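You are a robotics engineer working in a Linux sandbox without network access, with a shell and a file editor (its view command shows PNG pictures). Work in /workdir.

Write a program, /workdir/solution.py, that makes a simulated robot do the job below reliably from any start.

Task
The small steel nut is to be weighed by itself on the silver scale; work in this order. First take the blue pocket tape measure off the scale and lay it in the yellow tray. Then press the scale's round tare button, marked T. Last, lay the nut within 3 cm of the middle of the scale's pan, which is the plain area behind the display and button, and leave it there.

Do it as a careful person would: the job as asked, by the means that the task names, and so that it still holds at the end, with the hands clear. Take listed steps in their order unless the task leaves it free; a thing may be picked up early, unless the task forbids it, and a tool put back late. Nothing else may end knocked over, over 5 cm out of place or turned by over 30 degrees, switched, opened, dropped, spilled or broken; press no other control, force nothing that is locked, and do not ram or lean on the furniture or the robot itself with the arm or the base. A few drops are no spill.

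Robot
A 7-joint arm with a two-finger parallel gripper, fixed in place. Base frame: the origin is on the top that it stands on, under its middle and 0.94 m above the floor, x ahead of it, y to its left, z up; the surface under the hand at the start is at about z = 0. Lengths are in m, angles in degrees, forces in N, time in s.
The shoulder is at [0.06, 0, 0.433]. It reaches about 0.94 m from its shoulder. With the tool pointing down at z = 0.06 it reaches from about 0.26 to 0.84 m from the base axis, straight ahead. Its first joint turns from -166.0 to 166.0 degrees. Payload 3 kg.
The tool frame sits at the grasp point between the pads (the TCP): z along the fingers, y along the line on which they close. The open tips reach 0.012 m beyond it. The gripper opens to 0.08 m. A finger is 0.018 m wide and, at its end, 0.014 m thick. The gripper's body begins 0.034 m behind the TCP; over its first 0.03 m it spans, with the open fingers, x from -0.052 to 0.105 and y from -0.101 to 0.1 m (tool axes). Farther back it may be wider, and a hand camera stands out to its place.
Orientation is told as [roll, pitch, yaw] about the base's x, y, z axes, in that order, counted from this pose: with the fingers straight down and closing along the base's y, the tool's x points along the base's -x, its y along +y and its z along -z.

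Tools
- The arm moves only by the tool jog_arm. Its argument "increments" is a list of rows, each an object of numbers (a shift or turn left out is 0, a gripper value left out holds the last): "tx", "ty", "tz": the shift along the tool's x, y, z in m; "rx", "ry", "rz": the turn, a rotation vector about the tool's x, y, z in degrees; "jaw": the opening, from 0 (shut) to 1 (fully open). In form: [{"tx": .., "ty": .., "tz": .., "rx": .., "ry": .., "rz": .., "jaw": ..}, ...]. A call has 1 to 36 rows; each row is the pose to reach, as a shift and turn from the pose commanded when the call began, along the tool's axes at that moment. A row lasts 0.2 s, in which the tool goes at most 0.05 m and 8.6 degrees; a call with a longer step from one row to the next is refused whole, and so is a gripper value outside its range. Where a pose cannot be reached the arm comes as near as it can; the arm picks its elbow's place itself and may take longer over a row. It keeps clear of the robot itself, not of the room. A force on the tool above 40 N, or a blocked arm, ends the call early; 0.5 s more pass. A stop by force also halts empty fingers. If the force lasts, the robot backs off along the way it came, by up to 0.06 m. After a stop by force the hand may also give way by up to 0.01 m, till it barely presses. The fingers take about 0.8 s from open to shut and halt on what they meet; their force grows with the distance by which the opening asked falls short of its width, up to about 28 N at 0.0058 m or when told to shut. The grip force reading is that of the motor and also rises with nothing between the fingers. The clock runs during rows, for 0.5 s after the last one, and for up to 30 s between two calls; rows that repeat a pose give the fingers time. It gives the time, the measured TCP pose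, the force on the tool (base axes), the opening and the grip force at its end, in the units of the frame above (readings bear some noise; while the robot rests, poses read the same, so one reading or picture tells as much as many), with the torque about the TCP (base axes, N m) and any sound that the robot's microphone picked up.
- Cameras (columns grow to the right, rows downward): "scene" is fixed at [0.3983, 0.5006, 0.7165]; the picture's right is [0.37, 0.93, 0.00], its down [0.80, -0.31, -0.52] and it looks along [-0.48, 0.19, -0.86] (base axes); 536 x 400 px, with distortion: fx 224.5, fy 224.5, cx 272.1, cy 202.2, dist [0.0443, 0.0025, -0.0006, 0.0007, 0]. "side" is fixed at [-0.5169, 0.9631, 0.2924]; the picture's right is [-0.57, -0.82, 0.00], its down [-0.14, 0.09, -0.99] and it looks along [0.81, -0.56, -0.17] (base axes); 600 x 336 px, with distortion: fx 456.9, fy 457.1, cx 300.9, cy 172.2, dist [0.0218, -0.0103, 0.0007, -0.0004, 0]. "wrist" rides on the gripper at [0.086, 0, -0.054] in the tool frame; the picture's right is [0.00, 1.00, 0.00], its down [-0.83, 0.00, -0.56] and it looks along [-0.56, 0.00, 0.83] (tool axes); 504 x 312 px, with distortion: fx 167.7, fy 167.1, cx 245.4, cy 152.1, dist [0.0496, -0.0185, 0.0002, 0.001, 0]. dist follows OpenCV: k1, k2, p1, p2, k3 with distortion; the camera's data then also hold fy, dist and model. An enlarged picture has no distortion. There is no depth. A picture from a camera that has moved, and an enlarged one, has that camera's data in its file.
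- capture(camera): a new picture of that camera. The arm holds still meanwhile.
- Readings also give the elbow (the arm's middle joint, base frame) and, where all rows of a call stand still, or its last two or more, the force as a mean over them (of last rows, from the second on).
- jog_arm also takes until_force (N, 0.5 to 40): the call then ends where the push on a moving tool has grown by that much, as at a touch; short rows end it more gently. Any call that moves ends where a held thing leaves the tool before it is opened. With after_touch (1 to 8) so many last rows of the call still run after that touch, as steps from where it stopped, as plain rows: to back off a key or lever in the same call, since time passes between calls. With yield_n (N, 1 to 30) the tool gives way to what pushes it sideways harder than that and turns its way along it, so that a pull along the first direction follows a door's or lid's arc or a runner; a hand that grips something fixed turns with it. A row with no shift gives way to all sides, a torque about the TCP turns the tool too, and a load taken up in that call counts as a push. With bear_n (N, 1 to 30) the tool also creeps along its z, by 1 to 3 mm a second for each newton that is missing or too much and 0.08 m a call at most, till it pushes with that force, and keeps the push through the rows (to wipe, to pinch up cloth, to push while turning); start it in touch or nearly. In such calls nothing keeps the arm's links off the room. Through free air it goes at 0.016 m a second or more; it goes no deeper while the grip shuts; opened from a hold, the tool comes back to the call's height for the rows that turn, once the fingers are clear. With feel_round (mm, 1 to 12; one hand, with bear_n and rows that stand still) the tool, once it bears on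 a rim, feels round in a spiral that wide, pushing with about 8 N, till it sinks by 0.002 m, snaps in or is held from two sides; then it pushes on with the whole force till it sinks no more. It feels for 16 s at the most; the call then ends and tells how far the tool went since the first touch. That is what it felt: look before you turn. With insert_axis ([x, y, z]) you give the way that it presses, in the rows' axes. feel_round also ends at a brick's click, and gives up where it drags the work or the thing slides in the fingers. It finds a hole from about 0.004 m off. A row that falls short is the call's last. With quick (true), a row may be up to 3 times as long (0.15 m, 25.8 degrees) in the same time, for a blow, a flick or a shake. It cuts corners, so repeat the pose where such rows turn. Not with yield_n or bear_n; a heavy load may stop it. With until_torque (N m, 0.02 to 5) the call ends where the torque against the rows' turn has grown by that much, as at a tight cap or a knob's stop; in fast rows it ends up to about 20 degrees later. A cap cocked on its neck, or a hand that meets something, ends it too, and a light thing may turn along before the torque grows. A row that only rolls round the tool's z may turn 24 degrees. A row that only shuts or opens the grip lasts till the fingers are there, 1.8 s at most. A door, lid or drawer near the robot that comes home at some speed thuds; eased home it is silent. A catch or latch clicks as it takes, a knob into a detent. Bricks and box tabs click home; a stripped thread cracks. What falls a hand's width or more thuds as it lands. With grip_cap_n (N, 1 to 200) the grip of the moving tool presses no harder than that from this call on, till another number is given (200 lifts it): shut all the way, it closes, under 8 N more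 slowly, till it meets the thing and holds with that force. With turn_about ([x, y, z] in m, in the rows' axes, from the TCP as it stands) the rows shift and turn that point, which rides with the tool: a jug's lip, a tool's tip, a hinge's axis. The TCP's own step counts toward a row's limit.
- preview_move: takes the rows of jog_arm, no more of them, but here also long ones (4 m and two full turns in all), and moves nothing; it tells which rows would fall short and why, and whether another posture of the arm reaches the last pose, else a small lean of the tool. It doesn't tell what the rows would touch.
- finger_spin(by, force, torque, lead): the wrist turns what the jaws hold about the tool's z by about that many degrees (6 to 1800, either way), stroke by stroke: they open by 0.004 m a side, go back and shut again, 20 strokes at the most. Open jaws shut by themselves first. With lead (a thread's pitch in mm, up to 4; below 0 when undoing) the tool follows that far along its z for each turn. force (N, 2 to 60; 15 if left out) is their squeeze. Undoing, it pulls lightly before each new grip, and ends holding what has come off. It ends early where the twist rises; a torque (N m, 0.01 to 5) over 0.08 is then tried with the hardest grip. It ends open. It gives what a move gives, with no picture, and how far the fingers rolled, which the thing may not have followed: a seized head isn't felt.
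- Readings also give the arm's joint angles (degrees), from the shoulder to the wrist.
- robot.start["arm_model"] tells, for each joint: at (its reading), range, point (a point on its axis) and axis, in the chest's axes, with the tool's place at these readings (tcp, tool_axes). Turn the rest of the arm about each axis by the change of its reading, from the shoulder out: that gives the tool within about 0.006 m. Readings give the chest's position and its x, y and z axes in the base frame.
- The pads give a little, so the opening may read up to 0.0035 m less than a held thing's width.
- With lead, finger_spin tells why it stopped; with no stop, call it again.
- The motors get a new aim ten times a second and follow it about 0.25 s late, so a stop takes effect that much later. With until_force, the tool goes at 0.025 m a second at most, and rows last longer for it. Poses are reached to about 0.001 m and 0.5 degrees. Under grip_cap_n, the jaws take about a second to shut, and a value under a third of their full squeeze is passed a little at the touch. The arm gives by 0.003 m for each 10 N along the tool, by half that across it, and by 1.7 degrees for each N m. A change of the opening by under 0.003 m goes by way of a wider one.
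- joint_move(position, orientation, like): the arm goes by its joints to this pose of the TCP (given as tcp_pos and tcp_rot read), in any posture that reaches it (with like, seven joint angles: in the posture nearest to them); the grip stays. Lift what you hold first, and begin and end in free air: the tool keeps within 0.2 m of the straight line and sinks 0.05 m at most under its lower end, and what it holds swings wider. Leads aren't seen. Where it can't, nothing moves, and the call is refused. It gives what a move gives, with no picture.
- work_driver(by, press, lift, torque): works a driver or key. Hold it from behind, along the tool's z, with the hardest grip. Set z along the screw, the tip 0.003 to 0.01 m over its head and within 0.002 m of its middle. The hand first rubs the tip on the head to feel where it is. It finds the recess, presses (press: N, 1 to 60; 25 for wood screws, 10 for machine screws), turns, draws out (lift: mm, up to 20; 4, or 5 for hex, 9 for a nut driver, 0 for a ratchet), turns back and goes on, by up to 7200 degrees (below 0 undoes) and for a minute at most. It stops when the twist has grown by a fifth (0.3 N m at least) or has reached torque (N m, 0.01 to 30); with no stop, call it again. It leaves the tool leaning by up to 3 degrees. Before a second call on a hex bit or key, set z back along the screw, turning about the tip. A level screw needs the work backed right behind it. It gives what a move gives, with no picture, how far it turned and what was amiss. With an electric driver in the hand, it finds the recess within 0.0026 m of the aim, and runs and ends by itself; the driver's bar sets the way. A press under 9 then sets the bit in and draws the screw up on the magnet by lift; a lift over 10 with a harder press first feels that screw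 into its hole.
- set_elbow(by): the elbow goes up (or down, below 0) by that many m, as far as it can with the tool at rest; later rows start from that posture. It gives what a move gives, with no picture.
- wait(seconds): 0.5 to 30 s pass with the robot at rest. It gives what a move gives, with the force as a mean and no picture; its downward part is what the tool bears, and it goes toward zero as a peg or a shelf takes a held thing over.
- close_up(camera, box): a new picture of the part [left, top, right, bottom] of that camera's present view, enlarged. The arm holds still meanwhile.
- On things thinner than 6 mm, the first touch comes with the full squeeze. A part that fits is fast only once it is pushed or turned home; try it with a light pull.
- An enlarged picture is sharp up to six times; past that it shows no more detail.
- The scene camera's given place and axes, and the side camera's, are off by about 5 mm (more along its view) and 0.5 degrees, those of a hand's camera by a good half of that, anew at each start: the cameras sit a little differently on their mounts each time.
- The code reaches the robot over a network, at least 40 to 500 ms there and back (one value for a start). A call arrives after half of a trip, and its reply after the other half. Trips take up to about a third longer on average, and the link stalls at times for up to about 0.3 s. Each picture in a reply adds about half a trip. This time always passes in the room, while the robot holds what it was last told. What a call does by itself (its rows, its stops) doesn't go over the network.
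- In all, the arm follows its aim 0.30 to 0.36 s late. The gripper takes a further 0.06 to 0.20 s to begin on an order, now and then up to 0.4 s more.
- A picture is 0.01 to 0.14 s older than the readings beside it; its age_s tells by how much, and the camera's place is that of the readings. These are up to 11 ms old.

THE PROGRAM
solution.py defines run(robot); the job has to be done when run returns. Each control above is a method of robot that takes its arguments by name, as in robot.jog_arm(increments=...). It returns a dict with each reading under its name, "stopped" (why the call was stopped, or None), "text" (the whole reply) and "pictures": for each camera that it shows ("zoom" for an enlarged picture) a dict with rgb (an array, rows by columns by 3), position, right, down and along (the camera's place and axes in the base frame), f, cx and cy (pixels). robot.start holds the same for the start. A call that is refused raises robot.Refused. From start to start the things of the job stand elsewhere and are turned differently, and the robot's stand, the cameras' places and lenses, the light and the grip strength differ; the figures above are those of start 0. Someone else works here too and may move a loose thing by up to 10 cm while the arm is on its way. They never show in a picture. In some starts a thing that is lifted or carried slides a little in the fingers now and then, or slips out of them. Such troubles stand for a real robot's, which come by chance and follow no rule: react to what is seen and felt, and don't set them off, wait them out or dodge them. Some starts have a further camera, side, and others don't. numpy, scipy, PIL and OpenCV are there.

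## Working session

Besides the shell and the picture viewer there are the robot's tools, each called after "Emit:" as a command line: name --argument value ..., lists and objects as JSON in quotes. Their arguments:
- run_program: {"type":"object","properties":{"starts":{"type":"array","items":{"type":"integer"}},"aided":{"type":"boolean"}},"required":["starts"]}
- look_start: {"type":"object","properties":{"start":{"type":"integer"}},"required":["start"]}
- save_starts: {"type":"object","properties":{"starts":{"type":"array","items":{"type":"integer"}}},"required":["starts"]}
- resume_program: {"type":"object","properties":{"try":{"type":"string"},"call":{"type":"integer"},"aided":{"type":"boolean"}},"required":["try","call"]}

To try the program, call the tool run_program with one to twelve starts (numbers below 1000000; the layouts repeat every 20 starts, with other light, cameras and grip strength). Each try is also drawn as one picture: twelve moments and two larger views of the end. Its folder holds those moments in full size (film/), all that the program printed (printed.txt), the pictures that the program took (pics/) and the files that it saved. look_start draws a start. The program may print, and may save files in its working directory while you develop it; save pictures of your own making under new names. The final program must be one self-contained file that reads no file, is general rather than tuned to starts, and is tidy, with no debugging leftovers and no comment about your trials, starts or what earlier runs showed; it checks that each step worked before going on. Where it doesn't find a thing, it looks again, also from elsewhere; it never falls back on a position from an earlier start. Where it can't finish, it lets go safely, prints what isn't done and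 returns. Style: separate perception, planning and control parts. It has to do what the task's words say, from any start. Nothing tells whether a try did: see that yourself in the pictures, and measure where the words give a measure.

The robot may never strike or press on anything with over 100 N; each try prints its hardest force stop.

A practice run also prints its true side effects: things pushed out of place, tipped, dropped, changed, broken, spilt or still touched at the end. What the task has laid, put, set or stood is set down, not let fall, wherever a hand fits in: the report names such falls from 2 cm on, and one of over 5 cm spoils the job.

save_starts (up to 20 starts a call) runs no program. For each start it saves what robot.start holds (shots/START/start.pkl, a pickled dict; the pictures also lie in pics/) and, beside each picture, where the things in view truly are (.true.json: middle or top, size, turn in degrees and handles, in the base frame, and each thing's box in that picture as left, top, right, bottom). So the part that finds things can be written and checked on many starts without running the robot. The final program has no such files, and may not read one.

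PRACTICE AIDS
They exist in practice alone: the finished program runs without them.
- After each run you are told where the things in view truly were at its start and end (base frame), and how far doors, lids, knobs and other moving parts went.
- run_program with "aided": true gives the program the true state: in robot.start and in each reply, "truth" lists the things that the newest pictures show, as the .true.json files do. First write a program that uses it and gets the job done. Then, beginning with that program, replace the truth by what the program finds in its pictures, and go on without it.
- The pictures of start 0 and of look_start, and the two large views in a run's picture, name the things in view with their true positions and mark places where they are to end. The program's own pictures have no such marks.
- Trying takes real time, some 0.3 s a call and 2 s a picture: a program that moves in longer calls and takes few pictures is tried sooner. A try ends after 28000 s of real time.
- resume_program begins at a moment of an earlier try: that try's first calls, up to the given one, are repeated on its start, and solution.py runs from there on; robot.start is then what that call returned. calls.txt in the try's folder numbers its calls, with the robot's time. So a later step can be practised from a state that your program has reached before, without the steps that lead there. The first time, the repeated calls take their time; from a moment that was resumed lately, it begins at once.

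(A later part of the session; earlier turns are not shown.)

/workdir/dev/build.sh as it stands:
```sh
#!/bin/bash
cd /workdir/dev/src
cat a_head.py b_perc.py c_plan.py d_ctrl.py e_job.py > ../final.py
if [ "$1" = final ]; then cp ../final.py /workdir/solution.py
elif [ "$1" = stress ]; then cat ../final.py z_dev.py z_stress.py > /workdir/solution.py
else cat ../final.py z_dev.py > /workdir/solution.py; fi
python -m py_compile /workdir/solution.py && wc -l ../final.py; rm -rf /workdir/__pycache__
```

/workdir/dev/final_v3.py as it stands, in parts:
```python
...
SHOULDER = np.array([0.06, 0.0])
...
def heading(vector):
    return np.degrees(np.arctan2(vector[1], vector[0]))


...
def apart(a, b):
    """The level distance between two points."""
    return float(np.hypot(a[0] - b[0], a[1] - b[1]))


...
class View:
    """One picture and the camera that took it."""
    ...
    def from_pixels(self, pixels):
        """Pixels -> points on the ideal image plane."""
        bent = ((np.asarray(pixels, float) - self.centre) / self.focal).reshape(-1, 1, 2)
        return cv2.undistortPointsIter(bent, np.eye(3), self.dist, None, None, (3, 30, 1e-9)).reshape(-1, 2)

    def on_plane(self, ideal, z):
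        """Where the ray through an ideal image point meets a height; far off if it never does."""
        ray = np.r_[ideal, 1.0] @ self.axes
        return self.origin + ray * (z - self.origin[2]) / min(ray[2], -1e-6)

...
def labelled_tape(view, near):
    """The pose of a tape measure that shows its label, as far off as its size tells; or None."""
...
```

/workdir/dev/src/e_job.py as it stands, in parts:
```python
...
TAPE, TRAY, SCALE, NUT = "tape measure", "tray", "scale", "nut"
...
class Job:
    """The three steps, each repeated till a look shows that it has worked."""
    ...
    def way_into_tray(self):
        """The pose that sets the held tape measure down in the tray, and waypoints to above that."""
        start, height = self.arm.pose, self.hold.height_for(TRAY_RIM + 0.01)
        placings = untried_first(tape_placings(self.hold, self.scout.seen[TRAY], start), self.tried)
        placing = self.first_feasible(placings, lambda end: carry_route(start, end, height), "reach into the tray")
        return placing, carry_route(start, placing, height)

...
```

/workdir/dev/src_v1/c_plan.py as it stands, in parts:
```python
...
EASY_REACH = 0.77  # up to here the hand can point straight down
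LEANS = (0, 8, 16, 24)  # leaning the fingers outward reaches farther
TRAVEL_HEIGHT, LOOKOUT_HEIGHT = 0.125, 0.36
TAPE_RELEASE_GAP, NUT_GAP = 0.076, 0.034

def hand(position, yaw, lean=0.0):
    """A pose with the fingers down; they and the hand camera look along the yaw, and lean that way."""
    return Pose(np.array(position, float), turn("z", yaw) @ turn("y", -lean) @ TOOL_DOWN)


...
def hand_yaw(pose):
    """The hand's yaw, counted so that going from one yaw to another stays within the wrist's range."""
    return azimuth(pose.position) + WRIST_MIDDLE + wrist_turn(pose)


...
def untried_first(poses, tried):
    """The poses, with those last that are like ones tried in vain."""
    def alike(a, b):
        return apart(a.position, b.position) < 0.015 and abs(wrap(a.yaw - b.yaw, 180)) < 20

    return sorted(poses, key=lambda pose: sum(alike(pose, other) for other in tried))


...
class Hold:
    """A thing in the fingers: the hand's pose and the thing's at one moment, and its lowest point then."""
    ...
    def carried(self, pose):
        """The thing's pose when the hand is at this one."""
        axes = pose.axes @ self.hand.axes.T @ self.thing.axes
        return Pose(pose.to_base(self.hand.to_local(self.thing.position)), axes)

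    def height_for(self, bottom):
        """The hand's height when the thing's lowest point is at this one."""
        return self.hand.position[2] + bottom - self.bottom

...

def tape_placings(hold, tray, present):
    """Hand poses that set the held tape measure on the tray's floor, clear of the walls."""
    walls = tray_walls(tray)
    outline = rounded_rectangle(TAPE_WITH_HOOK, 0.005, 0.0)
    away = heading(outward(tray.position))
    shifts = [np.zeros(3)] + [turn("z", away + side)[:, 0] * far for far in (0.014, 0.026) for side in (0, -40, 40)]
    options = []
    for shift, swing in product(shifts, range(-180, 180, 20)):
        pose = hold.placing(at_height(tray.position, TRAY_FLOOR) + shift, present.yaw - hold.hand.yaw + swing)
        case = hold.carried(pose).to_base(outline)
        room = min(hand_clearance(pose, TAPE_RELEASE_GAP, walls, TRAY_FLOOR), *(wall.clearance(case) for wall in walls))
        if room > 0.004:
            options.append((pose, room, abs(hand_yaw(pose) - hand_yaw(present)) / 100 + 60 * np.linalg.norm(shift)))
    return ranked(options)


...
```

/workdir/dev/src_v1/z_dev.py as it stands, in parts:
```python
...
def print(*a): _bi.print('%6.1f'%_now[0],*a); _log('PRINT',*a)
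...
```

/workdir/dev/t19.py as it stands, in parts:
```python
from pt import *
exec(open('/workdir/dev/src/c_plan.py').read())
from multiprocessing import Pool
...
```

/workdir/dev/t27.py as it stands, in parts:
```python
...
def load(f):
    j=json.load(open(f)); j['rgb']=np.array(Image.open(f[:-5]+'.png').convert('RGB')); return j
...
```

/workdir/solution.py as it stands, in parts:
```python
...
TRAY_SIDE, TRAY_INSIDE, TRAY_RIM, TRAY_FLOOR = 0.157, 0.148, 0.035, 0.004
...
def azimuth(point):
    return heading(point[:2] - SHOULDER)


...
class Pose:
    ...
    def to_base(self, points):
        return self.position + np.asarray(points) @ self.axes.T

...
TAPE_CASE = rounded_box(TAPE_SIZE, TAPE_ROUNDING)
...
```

Emit:
run_program --starts '[3000,3001,3002,3003,3004,3005,3006,3007,3008,3009]' --aided false

```text
start 3000: the program ran to its end; ended at 143 s after 96 calls; force stops 0; side effects: none; picture: runs/036_start3000/film.png
truly, at the start (base frame, m): pocket tape measure middle [0.335, 0.679, 0.034], turned -135.0 degrees; yellow to test tray top [0.044, 0.46, 0.002], turned -53.0 degrees; parts scale tare button middle [0.225, 0.715, 0.019], slid to -0.0 (shut 0.0, open 0.002); nut middle [0.163, 0.658, 0.004], turned -135.0 degrees; parts scale pan top [0.338, 0.68, 0.018], turned -135.0 degrees; paper towel roll middle [0.375, 0.24, 0.105], turned -135.0 degrees; right monitor screen middle [0.705, 0.128, 0.402], turned to 2.9 degrees (shut -4.0, open 14.0); long cardboard box middle [0.541, 0.173, 0.068], turned -143.0 degrees; laptop lead middle [0.558, 0.357, 0.005]; right monitor middle [0.72, 0.109, 0.172], turned -142.0 degrees; work glove middle [0.343, 0.465, 0.011]
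truly, at the end (base frame, m): pocket tape measure middle [0.038, 0.459, 0.02], turned -135.0 degrees; yellow to test tray top [0.044, 0.46, 0.002], turned -53.0 degrees; parts scale tare button middle [0.225, 0.715, 0.019], slid to -0.0 (shut 0.0, open 0.002); nut middle [0.339, 0.681, 0.022], turned -173.0 degrees; parts scale pan top [0.338, 0.68, 0.018], turned -135.0 degrees; yellow tray middle [0.044, 0.46, 0.018], turned -53.0 degrees; work glove middle [0.343, 0.465, 0.011]; paper towel roll middle [0.375, 0.24, 0.105], turned -135.0 degrees; parts scale middle [0.325, 0.693, 0.009], turned -135.0 degrees
truly, parts that move: parts scale tare button slides from 0 (shut) to 2 (open) mm: -0 at the start, -0 to 2 on the way, -0 at the end; right monitor screen turns from -4 (shut) to 14 (open) degrees: 2.9 at the start, 2.9 to 2.9 on the way, 2.9 at the end; laptop lid turns from 0 (shut) to 125 (open) degrees: 96 at the start, 96 to 96 on the way, 96 at the end
Done: the tape measure is in the tray, the scale is tared, and the nut lies on its pan.

start 3001: the program ran to its end; ended at 174 s after 109 calls; force stops 0; side effects: none; picture: runs/036_start3001/film.png
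truly, at the start (base frame, m): pocket tape measure middle [0.441, 0.643, 0.034], turned -135.0 degrees; yellow to test tray top [0.189, 0.259, 0.002], turned -171.0 degrees; parts scale tare button middle [0.331, 0.68, 0.019], slid to -0.0 (shut 0.0, open 0.002); nut middle [0.269, 0.622, 0.004], turned -135.0 degrees; parts scale pan top [0.444, 0.645, 0.018], turned -135.0 degrees; yellow tray middle [0.189, 0.259, 0.018], turned -171.0 degrees
truly, at the end (base frame, m): pocket tape measure middle [0.182, 0.258, 0.02], turned -175.0 degrees; yellow to test tray top [0.189, 0.259, 0.002], turned -171.0 degrees; parts scale tare button middle [0.331, 0.68, 0.019], slid to -0.0 (shut 0.0, open 0.002); nut middle [0.441, 0.645, 0.022], turned -121.0 degrees; parts scale pan top [0.444, 0.645, 0.018], turned -135.0 degrees; yellow tray middle [0.189, 0.259, 0.018], turned -171.0 degrees; paper towel roll middle [0.481, 0.204, 0.105], turned -135.0 degrees; laptop power supply middle [0.361, 0.021, 0.014], turned -135.0 degrees; work glove middle [0.449, 0.43, 0.011]
truly, parts that move: parts scale tare button slides from 0 (shut) to 2 (open) mm: -0 at the start, -0 to 2 on the way, -0 at the end; laptop lid turns from 0 (shut) to 125 (open) degrees: 96 at the start, 96 to 96 on the way, 96 at the end
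Done: the tape measure is in the tray, the scale is tared, and the nut lies on its pan.

start 3002: the program ran to its end; ended at 147 s after 95 calls; force stops 0; side effects: none; picture: runs/036_start3002/film.png
truly, at the start (base frame, m): pocket tape measure middle [0.441, 0.643, 0.034], turned -135.0 degrees; yellow to test tray top [0.156, 0.556, 0.002], turned 130.0 degrees; parts scale tare button middle [0.331, 0.68, 0.019], slid to -0.0 (shut 0.0, open 0.002); nut middle [0.269, 0.622, 0.004], turned -135.0 degrees; parts scale pan top [0.444, 0.645, 0.018], turned -135.0 degrees; paper towel roll middle [0.481, 0.204, 0.105], turned -135.0 degrees; work glove middle [0.449, 0.43, 0.011]; yellow tray middle [0.156, 0.556, 0.018], turned 130.0 degrees; parts scale middle [0.431, 0.658, 0.009], turned -135.0 degrees; laptop lead middle [0.664, 0.321, 0.005]; laptop power supply middle [0.361, 0.021, 0.014], turned -135.0 degrees; long cardboard box middle [0.647, 0.138, 0.068], turned -143.0 degrees; pull-out desk tray middle [0.432, 0.572, -0.099], slid to 0.0 (shut 0.0, open 0.25)
truly, at the end (base frame, m): pocket tape measure middle [0.152, 0.552, 0.02], turned -135.0 degrees; yellow to test tray top [0.156, 0.557, 0.002], turned 130.0 degrees; parts scale tare button middle [0.331, 0.68, 0.019], slid to -0.0 (shut 0.0, open 0.002); nut middle [0.445, 0.643, 0.022], turned -121.0 degrees; parts scale pan top [0.444, 0.645, 0.018], turned -135.0 degrees; yellow tray middle [0.156, 0.557, 0.018], turned 130.0 degrees; parts scale middle [0.431, 0.658, 0.009], turned -135.0 degrees; work glove middle [0.449, 0.43, 0.011]; pull-out desk tray middle [0.432, 0.572, -0.099], slid to 0.0 (shut 0.0, open 0.25)
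truly, parts that move: parts scale tare button slides from 0 (shut) to 2 (open) mm: -0 at the start, -0 to 2 on the way, -0 at the end; pull-out desk tray slides from 0 (shut) to 250 (open) mm: 0 at the start, 0 to 0 on the way, 0 at the end; laptop lid turns from 0 (shut) to 125 (open) degrees: 96 at the start, 96 to 96 on the way, 96 at the end
Done: the tape measure is in the tray, the scale is tared, and the nut lies on its pan.

start 3003: the program ran to its end; ended at 150 s after 115 calls; force stops 0; side effects: none; picture: runs/036_start3003/film.png
truly, at the start (base frame, m): pocket tape measure middle [0.405, 0.608, 0.034], turned -135.0 degrees; yellow to test tray top [0.159, 0.292, 0.002], turned 79.0 degrees; parts scale tare button middle [0.296, 0.644, 0.019], slid to -0.0 (shut 0.0, open 0.002); nut middle [0.233, 0.587, 0.004], turned -135.0 degrees; parts scale pan top [0.408, 0.61, 0.018], turned -135.0 degrees; yellow tray middle [0.159, 0.292, 0.018], turned 79.0 degrees
truly, at the end (base frame, m): pocket tape measure middle [0.154, 0.29, 0.02], turned -147.0 degrees; yellow to test tray top [0.159, 0.292, 0.002], turned 79.0 degrees; parts scale tare button middle [0.296, 0.644, 0.019], slid to -0.0 (shut 0.0, open 0.002); nut middle [0.407, 0.611, 0.022], turned -120.0 degrees; parts scale pan top [0.408, 0.61, 0.018], turned -135.0 degrees; yellow tray middle [0.159, 0.292, 0.018], turned 79.0 degrees; paper towel roll middle [0.445, 0.169, 0.105], turned -135.0 degrees; work glove middle [0.414, 0.395, 0.011]; laptop power supply middle [0.325, -0.014, 0.014], turned -135.0 degrees; parts scale middle [0.396, 0.623, 0.009], turned -135.0 degrees
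truly, parts that move: parts scale tare button slides from 0 (shut) to 2 (open) mm: -0 at the start, -0 to 2 on the way, -0 at the end; laptop lid turns from 0 (shut) to 125 (open) degrees: 96 at the start, 96 to 96 on the way, 96 at the end
Done: the tape measure is in the tray, the scale is tared, and the nut lies on its pan.

start 3004: the program ran to its end; ended at 141 s after 100 calls; force stops 0; side effects: none; picture: runs/036_start3004/film.png
truly, at the start (base frame, m): pocket tape measure middle [0.405, 0.608, 0.034], turned -135.0 degrees; yellow to test tray top [0.035, 0.397, 0.002], turned 98.0 degrees; parts scale tare button middle [0.296, 0.644, 0.019], slid to -0.0 (shut 0.0, open 0.002); nut middle [0.233, 0.587, 0.004], turned -135.0 degrees; parts scale pan top [0.408, 0.61, 0.018], turned -135.0 degrees; yellow tray middle [0.035, 0.397, 0.018], turned 98.0 degrees; work glove middle [0.414, 0.395, 0.011]; parts scale middle [0.396, 0.622, 0.009], turned -135.0 degrees
truly, at the end (base frame, m): pocket tape measure middle [0.029, 0.394, 0.02], turned -135.0 degrees; yellow to test tray top [0.035, 0.397, 0.002], turned 98.0 degrees; parts scale tare button middle [0.296, 0.644, 0.019], slid to -0.0 (shut 0.0, open 0.002); nut middle [0.407, 0.611, 0.022], turned -120.0 degrees; parts scale pan top [0.408, 0.61, 0.018], turned -135.0 degrees; yellow tray middle [0.035, 0.397, 0.018], turned 98.0 degrees; work glove middle [0.414, 0.395, 0.011]
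truly, parts that move: parts scale tare button slides from 0 (shut) to 2 (open) mm: -0 at the start, -0 to 2 on the way, -0 at the end; pull-out desk tray slides from 0 (shut) to 250 (open) mm: 0 at the start, 0 to 0 on the way, 0 at the end; laptop lid turns from 0 (shut) to 125 (open) degrees: 96 at the start, 96 to 96 on the way, 96 at the end
Done: the tape measure is in the tray, the scale is tared, and the nut lies on its pan.

start 3005: the program ran to its end; ended at 133 s after 102 calls; force stops 0; side effects: none; picture: runs/036_start3005/film.png
truly, at the start (base frame, m): pocket tape measure middle [0.405, 0.608, 0.034], turned -135.0 degrees; yellow to test tray top [0.107, 0.419, 0.002], turned -23.0 degrees; parts scale tare button middle [0.296, 0.644, 0.019], slid to -0.0 (shut 0.0, open 0.002); nut middle [0.233, 0.587, 0.004], turned -135.0 degrees; parts scale pan top [0.408, 0.61, 0.018], turned -135.0 degrees; paper towel roll middle [0.445, 0.169, 0.105], turned -135.0 degrees; work glove middle [0.414, 0.395, 0.011]; laptop lead middle [0.628, 0.286, 0.005]; long cardboard box middle [0.612, 0.103, 0.068], turned -143.0 degrees; right monitor screen middle [0.776, 0.057, 0.402], turned to 2.9 degrees (shut -4.0, open 14.0); laptop power supply middle [0.325, -0.014, 0.014], turned -135.0 degrees; parts scale middle [0.396, 0.622, 0.009], turned -135.0 degrees; right monitor middle [0.79, 0.038, 0.172], turned -142.0 degrees; pull-out desk tray middle [0.397, 0.537, -0.099], slid to 0.0 (shut 0.0, open 0.25)
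truly, at the end (base frame, m): pocket tape measure middle [0.1, 0.415, 0.02], turned -135.0 degrees; yellow to test tray top [0.107, 0.419, 0.002], turned -23.0 degrees; parts scale tare button middle [0.296, 0.644, 0.019], slid to -0.0 (shut 0.0, open 0.002); nut middle [0.408, 0.61, 0.022], turned -120.0 degrees; parts scale pan top [0.408, 0.61, 0.018], turned -135.0 degrees; yellow tray middle [0.107, 0.419, 0.018], turned -23.0 degrees; work glove middle [0.414, 0.395, 0.011]; parts scale middle [0.396, 0.623, 0.009], turned -135.0 degrees; paper towel roll middle [0.445, 0.169, 0.105], turned -135.0 degrees; pull-out desk tray middle [0.397, 0.537, -0.099], slid to 0.0 (shut 0.0, open 0.25)
truly, parts that move: parts scale tare button slides from 0 (shut) to 2 (open) mm: -0 at the start, -0 to 2 on the way, -0 at the end; right monitor screen turns from -4 (shut) to 14 (open) degrees: 2.9 at the start, 2.9 to 2.9 on the way, 2.9 at the end; pull-out desk tray slides from 0 (shut) to 250 (open) mm: 0 at the start, 0 to 0 on the way, 0 at the end; laptop lid turns from 0 (shut) to 125 (open) degrees: 96 at the start, 96 to 96 on the way, 96 at the end
Done: the tape measure is in the tray, the scale is tared, and the nut lies on its pan.

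start 3006: the program ran to its end; ended at 144 s after 97 calls; force stops 0; side effects: none; picture: runs/036_start3006/film.png
truly, at the start (base frame, m): pocket tape measure middle [0.406, 0.679, 0.034], turned -135.0 degrees; yellow to test tray top [0.036, 0.459, 0.002], turned -21.0 degrees; parts scale tare button middle [0.296, 0.715, 0.019], slid to -0.0 (shut 0.0, open 0.002); nut middle [0.233, 0.658, 0.004], turned -135.0 degrees; parts scale pan top [0.409, 0.68, 0.018], turned -135.0 degrees; paper towel roll middle [0.445, 0.239, 0.105], turned -135.0 degrees; work glove middle [0.414, 0.465, 0.011]; long cardboard box middle [0.612, 0.173, 0.068], turned -143.0 degrees; laptop power supply middle [0.325, 0.057, 0.014], turned -135.0 degrees; laptop lead middle [0.628, 0.357, 0.005]; right monitor screen middle [0.776, 0.128, 0.402], turned to 2.9 degrees (shut -4.0, open 14.0)
truly, at the end (base frame, m): pocket tape measure middle [0.033, 0.455, 0.02], turned -135.0 degrees; yellow to test tray top [0.036, 0.459, 0.002], turned -21.0 degrees; parts scale tare button middle [0.296, 0.715, 0.019], slid to -0.0 (shut 0.0, open 0.002); nut middle [0.411, 0.678, 0.022], turned -117.0 degrees; parts scale pan top [0.409, 0.68, 0.018], turned -135.0 degrees; yellow tray middle [0.036, 0.459, 0.018], turned -21.0 degrees; work glove middle [0.414, 0.465, 0.011]
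truly, parts that move: parts scale tare button slides from 0 (shut) to 2 (open) mm: -0 at the start, -0 to 2 on the way, -0 at the end; right monitor screen turns from -4 (shut) to 14 (open) degrees: 2.9 at the start, 2.9 to 2.9 on the way, 2.9 at the end; pull-out desk tray slides from 0 (shut) to 250 (open) mm: 0 at the start, 0 to 0 on the way, 0 at the end; laptop lid turns from 0 (shut) to 125 (open) degrees: 96 at the start, 96 to 96 on the way, 96 at the end
Done: the tape measure is in the tray, the scale is tared, and the nut lies on its pan.

start 3007: the program ran to its end; ended at 129 s after 96 calls; force stops 0; side effects: none; picture: runs/036_start3007/film.png
truly, at the start (base frame, m): pocket tape measure middle [0.335, 0.608, 0.034], turned -135.0 degrees; yellow to test tray top [-0.006, 0.352, 0.002], turned -34.0 degrees; parts scale tare button middle [0.225, 0.644, 0.019], slid to -0.0 (shut 0.0, open 0.002); nut middle [0.163, 0.587, 0.004], turned -135.0 degrees; parts scale pan top [0.338, 0.61, 0.018], turned -135.0 degrees; paper towel roll middle [0.375, 0.169, 0.105], turned -135.0 degrees; work glove middle [0.343, 0.395, 0.011]; long cardboard box middle [0.541, 0.103, 0.068], turned -143.0 degrees; laptop lead middle [0.558, 0.286, 0.005]; laptop power supply middle [0.255, -0.014, 0.014], turned -135.0 degrees; right monitor screen middle [0.705, 0.057, 0.402], turned to 2.9 degrees (shut -4.0, open 14.0); parts scale middle [0.325, 0.622, 0.009], turned -135.0 degrees; right monitor middle [0.72, 0.038, 0.172], turned -142.0 degrees; pull-out desk tray middle [0.326, 0.537, -0.099], slid to 0.0 (shut 0.0, open 0.25)
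truly, at the end (base frame, m): pocket tape measure middle [-0.011, 0.349, 0.02], turned -135.0 degrees; yellow to test tray top [-0.006, 0.352, 0.002], turned -34.0 degrees; parts scale tare button middle [0.225, 0.644, 0.019], slid to -0.0 (shut 0.0, open 0.002); nut middle [0.337, 0.609, 0.022], turned -174.0 degrees; parts scale pan top [0.338, 0.61, 0.018], turned -135.0 degrees; yellow tray middle [-0.006, 0.352, 0.018], turned -34.0 degrees; work glove middle [0.343, 0.395, 0.011]; paper towel roll middle [0.375, 0.169, 0.105], turned -135.0 degrees
truly, parts that move: parts scale tare button slides from 0 (shut) to 2 (open) mm: -0 at the start, -0 to 2 on the way, -0 at the end; right monitor screen turns from -4 (shut) to 14 (open) degrees: 2.9 at the start, 2.9 to 2.9 on the way, 2.9 at the end; pull-out desk tray slides from 0 (shut) to 250 (open) mm: 0 at the start, 0 to 0 on the way, 0 at the end; laptop lid turns from 0 (shut) to 125 (open) degrees: 96 at the start, 96 to 96 on the way, 96 at the end
Done: the tape measure is in the tray, the scale is tared, and the nut lies on its pan.

start 3008: the program ran to its end; ended at 227 s after 193 calls; force stops 0; side effects: none; picture: runs/036_start3008/film.png
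truly, at the start (base frame, m): pocket tape measure middle [0.37, 0.714, 0.034], turned -135.0 degrees; yellow to test tray top [0.163, 0.348, 0.002], turned -114.0 degrees; parts scale tare button middle [0.261, 0.75, 0.019], slid to -0.0 (shut 0.0, open 0.002); nut middle [0.198, 0.693, 0.004], turned -135.0 degrees; parts scale pan top [0.373, 0.716, 0.018], turned -135.0 degrees; yellow tray middle [0.163, 0.348, 0.018], turned -114.0 degrees; paper towel roll middle [0.41, 0.275, 0.105], turned -135.0 degrees; work glove middle [0.378, 0.501, 0.011]
truly, at the end (base frame, m): pocket tape measure middle [0.158, 0.35, 0.02], turned 159.0 degrees; yellow to test tray top [0.163, 0.348, 0.002], turned -114.0 degrees; parts scale tare button middle [0.261, 0.75, 0.019], slid to -0.0 (shut 0.0, open 0.002); nut middle [0.371, 0.712, 0.022], turned -173.0 degrees; parts scale pan top [0.373, 0.716, 0.018], turned -135.0 degrees; yellow tray middle [0.163, 0.348, 0.018], turned -114.0 degrees; paper towel roll middle [0.41, 0.275, 0.105], turned -135.0 degrees; work glove middle [0.378, 0.501, 0.011]; laptop power supply middle [0.29, 0.092, 0.014], turned -135.0 degrees
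truly, parts that move: parts scale tare button slides from 0 (shut) to 2 (open) mm: -0 at the start, -0 to 2 on the way, -0 at the end; pull-out desk tray slides from 0 (shut) to 250 (open) mm: 0 at the start, 0 to 0 on the way, 0 at the end; laptop lid turns from 0 (shut) to 125 (open) degrees: 96 at the start, 96 to 96 on the way, 96 at the end
Trying again to lay the tape measure in the tray: there is no way to reach into the tray.
Done: the tape measure is in the tray, the scale is tared, and the nut lies on its pan.

start 3009: the program ran to its end; ended at 168 s after 104 calls; force stops 0; side effects: none; picture: runs/036_start3009/film.png
truly, at the start (base frame, m): pocket tape measure middle [0.405, 0.679, 0.034], turned -135.0 degrees; yellow to test tray top [0.115, 0.482, 0.002], turned 160.0 degrees; parts scale tare button middle [0.296, 0.715, 0.019], slid to -0.0 (shut 0.0, open 0.002); nut middle [0.233, 0.658, 0.004], turned -135.0 degrees; parts scale pan top [0.408, 0.68, 0.018], turned -135.0 degrees; yellow tray middle [0.115, 0.482, 0.018], turned 160.0 degrees
truly, at the end (base frame, m): pocket tape measure middle [0.112, 0.478, 0.02], turned -135.0 degrees; yellow to test tray top [0.115, 0.482, 0.002], turned 160.0 degrees; parts scale tare button middle [0.296, 0.715, 0.019], slid to -0.0 (shut 0.0, open 0.002); nut middle [0.409, 0.678, 0.022], turned -177.0 degrees; parts scale pan top [0.408, 0.68, 0.018], turned -135.0 degrees; yellow tray middle [0.115, 0.482, 0.018], turned 160.0 degrees; work glove middle [0.414, 0.465, 0.011]; parts scale middle [0.396, 0.693, 0.009], turned -135.0 degrees; paper towel roll middle [0.445, 0.24, 0.105], turned -135.0 degrees; pull-out desk tray middle [0.396, 0.608, -0.099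], slid to 0.0 (shut 0.0, open 0.25)
truly, parts that move: parts scale tare button slides from 0 (shut) to 2 (open) mm: -0 at the start, -0 to 2 on the way, -0 at the end; pull-out desk tray slides from 0 (shut) to 250 (open) mm: 0 at the start, 0 to 0 on the way, 0 at the end; laptop lid turns from 0 (shut) to 125 (open) degrees: 96 at the start, 96 to 96 on the way, 96 at the end
Done: the tape measure is in the tray, the scale is tared, and the nut lies on its pan.
```

View /workdir/runs/036_start3008/film.png

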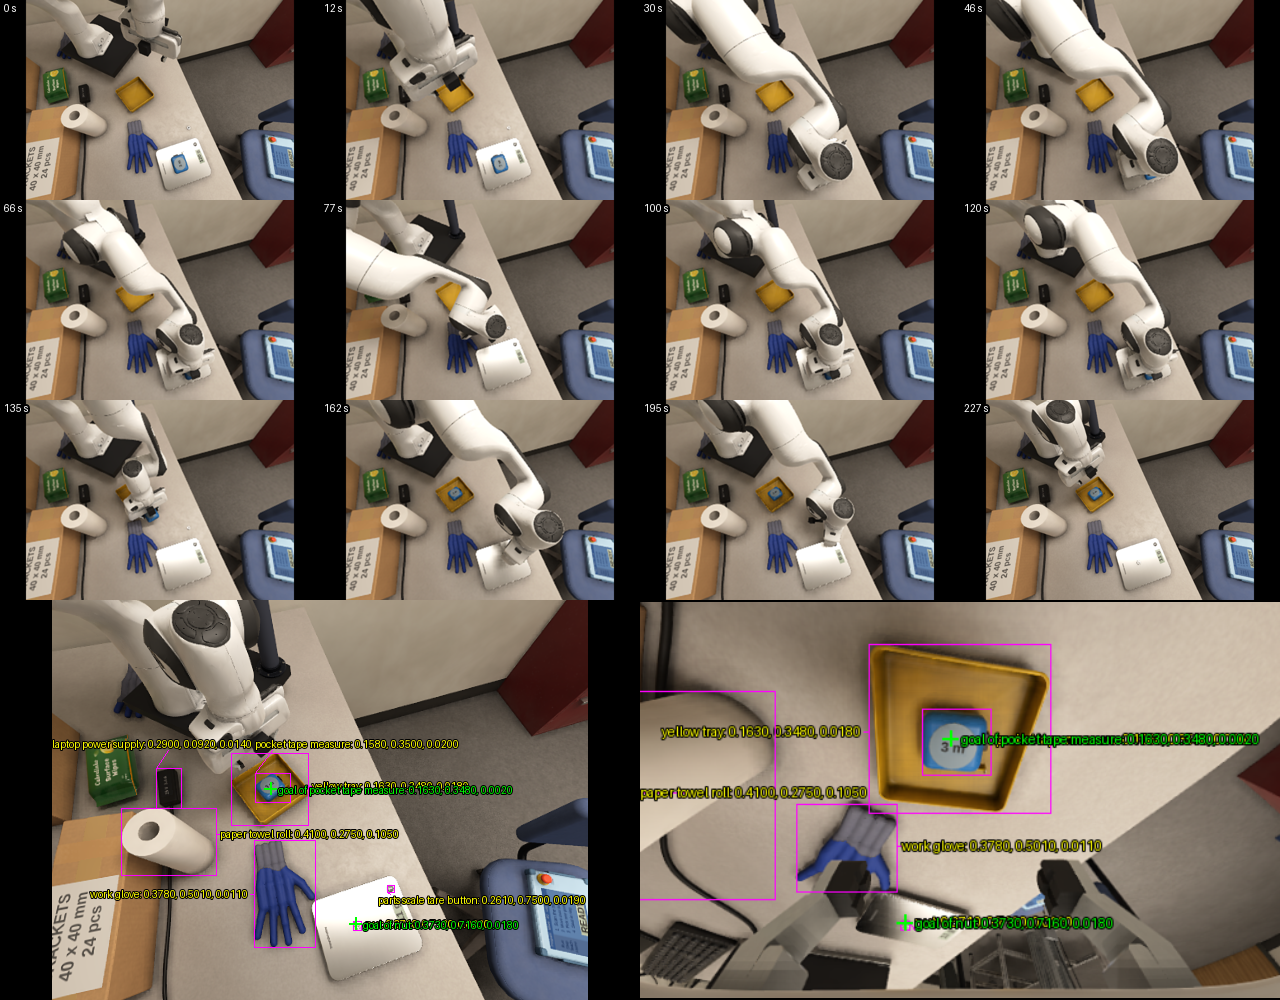

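```bash
cd /workdir && awk '{ if ($4==last) n++; else { if (last) printf "%s%s; ", line, (n>1? " x" n : ""); line=$0; last=$4; n=1 } } END {print line}' runs/036_start3008/calls.txt; python3 - <<'EOF'
import sys,json,glob,os,numpy as np
from PIL import Image
sys.path.insert(0,'dev')
from final_v3 import *
np.set_printoptions(precision=3,suppress=True)
for f in sorted(glob.glob('runs/036_start3008/pics/*.json'))[:48]:
    j=json.load(open(f)); j['rgb']=np.array(Image.open(f[:-5]+'.png').convert('RGB')); v=View(j)
    t=None
    if 'zoom' in f and v.origin[2]<0.3: t=labelled_tape(v,v.on_plane(v.from_pixels(v.size/2)[0],0.033))
    print(os.path.basename(f), v.origin, round(heading(v.axes[2])), round(np.degrees(np.arcsin(-v.axes[2,2]))), t and (t.position,round(t.yaw),round(t.tilt), round(apart(t.position,SHOULDER),3)))
EOF
```

```text
1 0.1 s capture; 2 0.8 s close_up; 3 2.9 s jog_arm; 4 5.8 s joint_move; 5 6.8 s jog_arm; 6 7.0 s capture; 7 7.4 s close_up; 8 9.0 s jog_arm; 9 9.2 s capture; 10 9.7 s close_up x2; 12 11.6 s jog_arm; 13 11.8 s capture; 14 12.8 s close_up x2; 16 17.6 s jog_arm; 17 17.8 s close_up; 18 19.5 s jog_arm; 19 19.6 s close_up; 20 22.7 s jog_arm; 21 22.9 s close_up; 22 26.5 s jog_arm; 23 26.7 s close_up; 24 29.6 s jog_arm; 25 29.7 s close_up; 26 31.1 s jog_arm x2; 28 32.7 s close_up; 29 33.1 s capture; 30 33.4 s preview_move; 31 35.6 s jog_arm; 32 35.8 s close_up; 33 38.2 s jog_arm; 34 38.4 s close_up; 35 40.6 s jog_arm; 36 40.8 s close_up; 37 42.5 s jog_arm; 38 42.6 s close_up; 39 43.0 s preview_move x30; 69 48.9 s jog_arm; 70 49.0 s close_up; 71 52.1 s jog_arm; 72 52.2 s close_up; 73 55.7 s jog_arm; 74 55.9 s close_up; 75 58.9 s jog_arm x3; 78 65.9 s capture; 79 66.7 s preview_move; 80 66.8 s capture; 81 72.2 s jog_arm x3; 84 79.9 s capture; 85 80.3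 s preview_move; 86 83.7 s jog_arm; 87 83.8 s capture; 88 89.3 s jog_arm x9; 97 109.8 s close_up; 98 110.5 s capture; 99 110.9 s preview_move x24; 123 116.7 s jog_arm; 124 116.8 s close_up; 125 119.8 s jog_arm; 126 120.0 s close_up; 127 125.3 s jog_arm x2; 129 127.3 s capture; 130 127.9 s preview_move; 131 128.1 s capture; 132 135.2 s jog_arm; 133 135.4 s capture; 134 135.7 s preview_move x2; 136 140.9 s jog_arm; 137 141.0 s capture; 138 141.4 s preview_move; 139 143.2 s jog_arm; 140 143.3 s capture; 141 148.8 s jog_arm x5; 146 157.9 s close_up; 147 158.3 s capture; 148 162.3 s jog_arm; 149 162.4 s close_up; 150 162.8 s preview_move; 151 164.2 s jog_arm; 152 164.3 s close_up; 153 166.9 s jog_arm; 154 167.1 s close_up; 155 169.0 s jog_arm x6; 161 179.9 s close_up x2; 163 181.3 s jog_arm x2; 165 183.7 s close_up; 166 184.0 s preview_move; 167 186.4 s jog_arm; 168 186.6 s close_up; 169 188.9 s jog_arm; 170 189.1 s close_up; 171 190.7 s jog_arm x4; 175 197.8 s preview_move; 176 202.8 s jog_arm; 177 203.0 s capture; 178 206.9 s jog_arm x5; 183 213.5 s close_up; 184 215.8 s jog_arm; 185 216.0 s close_up; 186 217.2 s jog_arm x2; 188 221.2 s close_up; 189 221.6 s capture; 190 222.7 s jog_arm
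000_scene.json [0.399 0.649 0.716] -152 67 None
000_side.json [-0.393  1.023  0.441] -40 20 None
000_wrist.json [0.006 0.442 0.37 ] 0 56 None
001_scene.json [0.399 0.649 0.716] -152 67 None
002_zoom.json [0.399 0.649 0.716] -152 67 None
007_wrist.json [0.224 0.379 0.414] 66 56 None
008_zoom.json [0.224 0.379 0.414] 66 56 None
010_wrist.json [0.224 0.379 0.414] 66 56 None
011_zoom.json [0.224 0.379 0.414] 66 56 None
012_zoom.json [0.224 0.379 0.414] 66 56 None
015_wrist.json [0.224 0.379 0.414] 66 56 None
016_zoom.json [0.224 0.379 0.414] 66 56 None
017_zoom.json [0.224 0.379 0.414] 66 56 None
020_zoom.json [0.331 0.625 0.177] 67 56 (array([0.371, 0.715, 0.035]), 45, 1, 0.78)
022_zoom.json [0.331 0.626 0.175] 66 56 (array([0.371, 0.715, 0.035]), 46, 1, 0.78)
025_zoom.json [0.391 0.623 0.177] 106 56 (array([0.372, 0.714, 0.036]), 47, 1, 0.779)
027_zoom.json [0.289 0.667 0.176] 27 56 (array([0.372, 0.716, 0.035]), 45, 1, 0.781)
030_zoom.json [0.331 0.625 0.176] 67 56 (array([0.371, 0.715, 0.035]), 45, 1, 0.78)
033_zoom.json [0.332 0.626 0.177] 66 56 (array([0.371, 0.715, 0.035]), 45, 1, 0.78)
034_wrist.json [0.332 0.626 0.177] 66 56 None
038_zoom.json [0.306 0.643 0.177] 46 56 (array([0.371, 0.715, 0.035]), 46, 1, 0.78)
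040_zoom.json [0.31  0.653 0.126] 46 56 (array([0.372, 0.768, 0.034]), 45, 2, 0.829)
042_zoom.json [0.307 0.643 0.175] 45 56 (array([0.372, 0.767, 0.034]), 46, 1, 0.828)
045_zoom.json [0.289 0.65  0.177] 46 56 (array([0.372, 0.767, 0.034]), 44, 1, 0.828)
078_zoom.json [0.289 0.65  0.176] 46 56 (array([0.372, 0.767, 0.034]), 44, 1, 0.828)
081_zoom.json [0.3   0.692 0.087] 46 32 None
083_zoom.json [0.289 0.651 0.176] 46 56 (array([0.372, 0.767, 0.034]), 45, 1, 0.828)
089_scene.json [0.399 0.649 0.716] -152 67 None
091_wrist.json [0.301 0.694 0.052] 46 32 None
097_wrist.json [0.263 0.563 0.079] -114 32 None
101_wrist.json [0.211 0.46  0.078] -114 32 None
115_zoom.json [0.316 0.633 0.177] 68 56 (array([0.371, 0.766, 0.035]), 46, 1, 0.827)
116_wrist.json [0.316 0.633 0.177] 68 56 None
143_zoom.json [0.289 0.65  0.176] 46 56 (array([0.372, 0.767, 0.034]), 45, 1, 0.828)
146_zoom.json [0.297 0.688 0.102] 46 40 (array([0.371, 0.766, 0.034]), 48, 3, 0.827)
150_scene.json [0.399 0.649 0.716] -152 67 None
152_wrist.json [0.297 0.69  0.064] 45 40 None
155_wrist.json [0.179 0.403 0.09 ] 58 39 None
159_wrist.json [0.072 0.392 0.092] -21 40 None
163_wrist.json [0.059 0.385 0.091] -21 40 None
170_zoom.json [0.134 0.262 0.176] 73 56 (array([0.159, 0.346, 0.022]), 158, 1, 0.36)
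171_wrist.json [0.134 0.262 0.176] 73 56 None
174_zoom.json [0.243 0.658 0.181] 75 56 None
177_zoom.json [0.241 0.657 0.18 ] 74 56 None
179_zoom.json [0.231 0.664 0.117] 73 56 None
187_zoom.json [0.243 0.657 0.18 ] 74 56 None
188_zoom.json [0.243 0.657 0.18 ] 74 56 None
192_zoom.json [0.178 0.607 0.143] 79 56 None
```

```bash
cd /workdir && python3 - <<'EOF'
def sub(path, old, new):
    s=open(path).read(); assert s.count(old)==1,(path,old[:50],s.count(old)); open(path,'w').write(s.replace(old,new))
sub('dev/src/c_plan.py','''def tape_placings(hold, tray, present):
''','''def righted(hold):
    """A hold on the tape measure with the hand tipped back, if need be, to a lean that clears the tray's rim."""
    lean = -np.degrees(np.arcsin(hold.hand.axes[2, 0]))
    pose = hand(hold.hand.position, hand_yaw(hold.hand), np.clip(lean, -LEAN_OVER_TRAY, LEAN_OVER_TRAY))
    tape = hold.carried(pose)
    return Hold(hold.name, pose, tape, tape.to_base(TAPE_CASE)[:, 2].min())


def tape_placings(hold, tray, present):
''')
sub('dev/src/c_plan.py','''LEANS = (0, 8, 16, 24)  # leaning the fingers outward reaches farther
''','''LEANS = (0, 8, 16, 24)  # leaning the fingers outward reaches farther
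LEAN_OVER_TRAY = 8
''')
sub('dev/src/e_job.py','''        start, height = self.arm.pose, self.hold.height_for(TRAY_RIM + 0.01)
        placings = untried_first(tape_placings(self.hold, self.scout.seen[TRAY], start), self.tried)
''','''        start, hold = self.arm.pose, righted(self.hold)
        height = hold.height_for(TRAY_RIM + 0.01)
        placings = untried_first(tape_placings(hold, self.scout.seen[TRAY], start), self.tried)
''')
EOF
dev/build.sh && cat >> solution.py <<'EOF'

# forced leans for practice only
_grasps = tape_grasps
_run2 = run
def run(robot):
    global tape_grasps
    mode = int(robot.start["tcp_pos"][2] * 1e4) % 4
    lean, back = [(24, False), (24, True), (24, False), (16, False)][mode]
    print("forced lean", lean, "from the far side" if back else "")
    def forced(tape, floor, blocks):
        global leans_for
        keep = leans_for
        leans_for = lambda point, yaw: [lean * np.sign(np.cos(np.radians(yaw - azimuth(point))))]
        try:
            poses = _grasps(tape, floor, blocks)
        finally:
            leans_for = keep
        return sorted(poses, key=lambda p: (p.axes[2, 0] > 0) != back)
    tape_grasps = forced
    _init = Job.__init__
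    def init(self, r):
        _init(self, r); self.steps = self.steps[:1]
    Job.__init__ = init
    _run2(robot)
EOF
awk 'length>120' dev/src/[a-e]*.py
```

```text
1364 ../final.py
```

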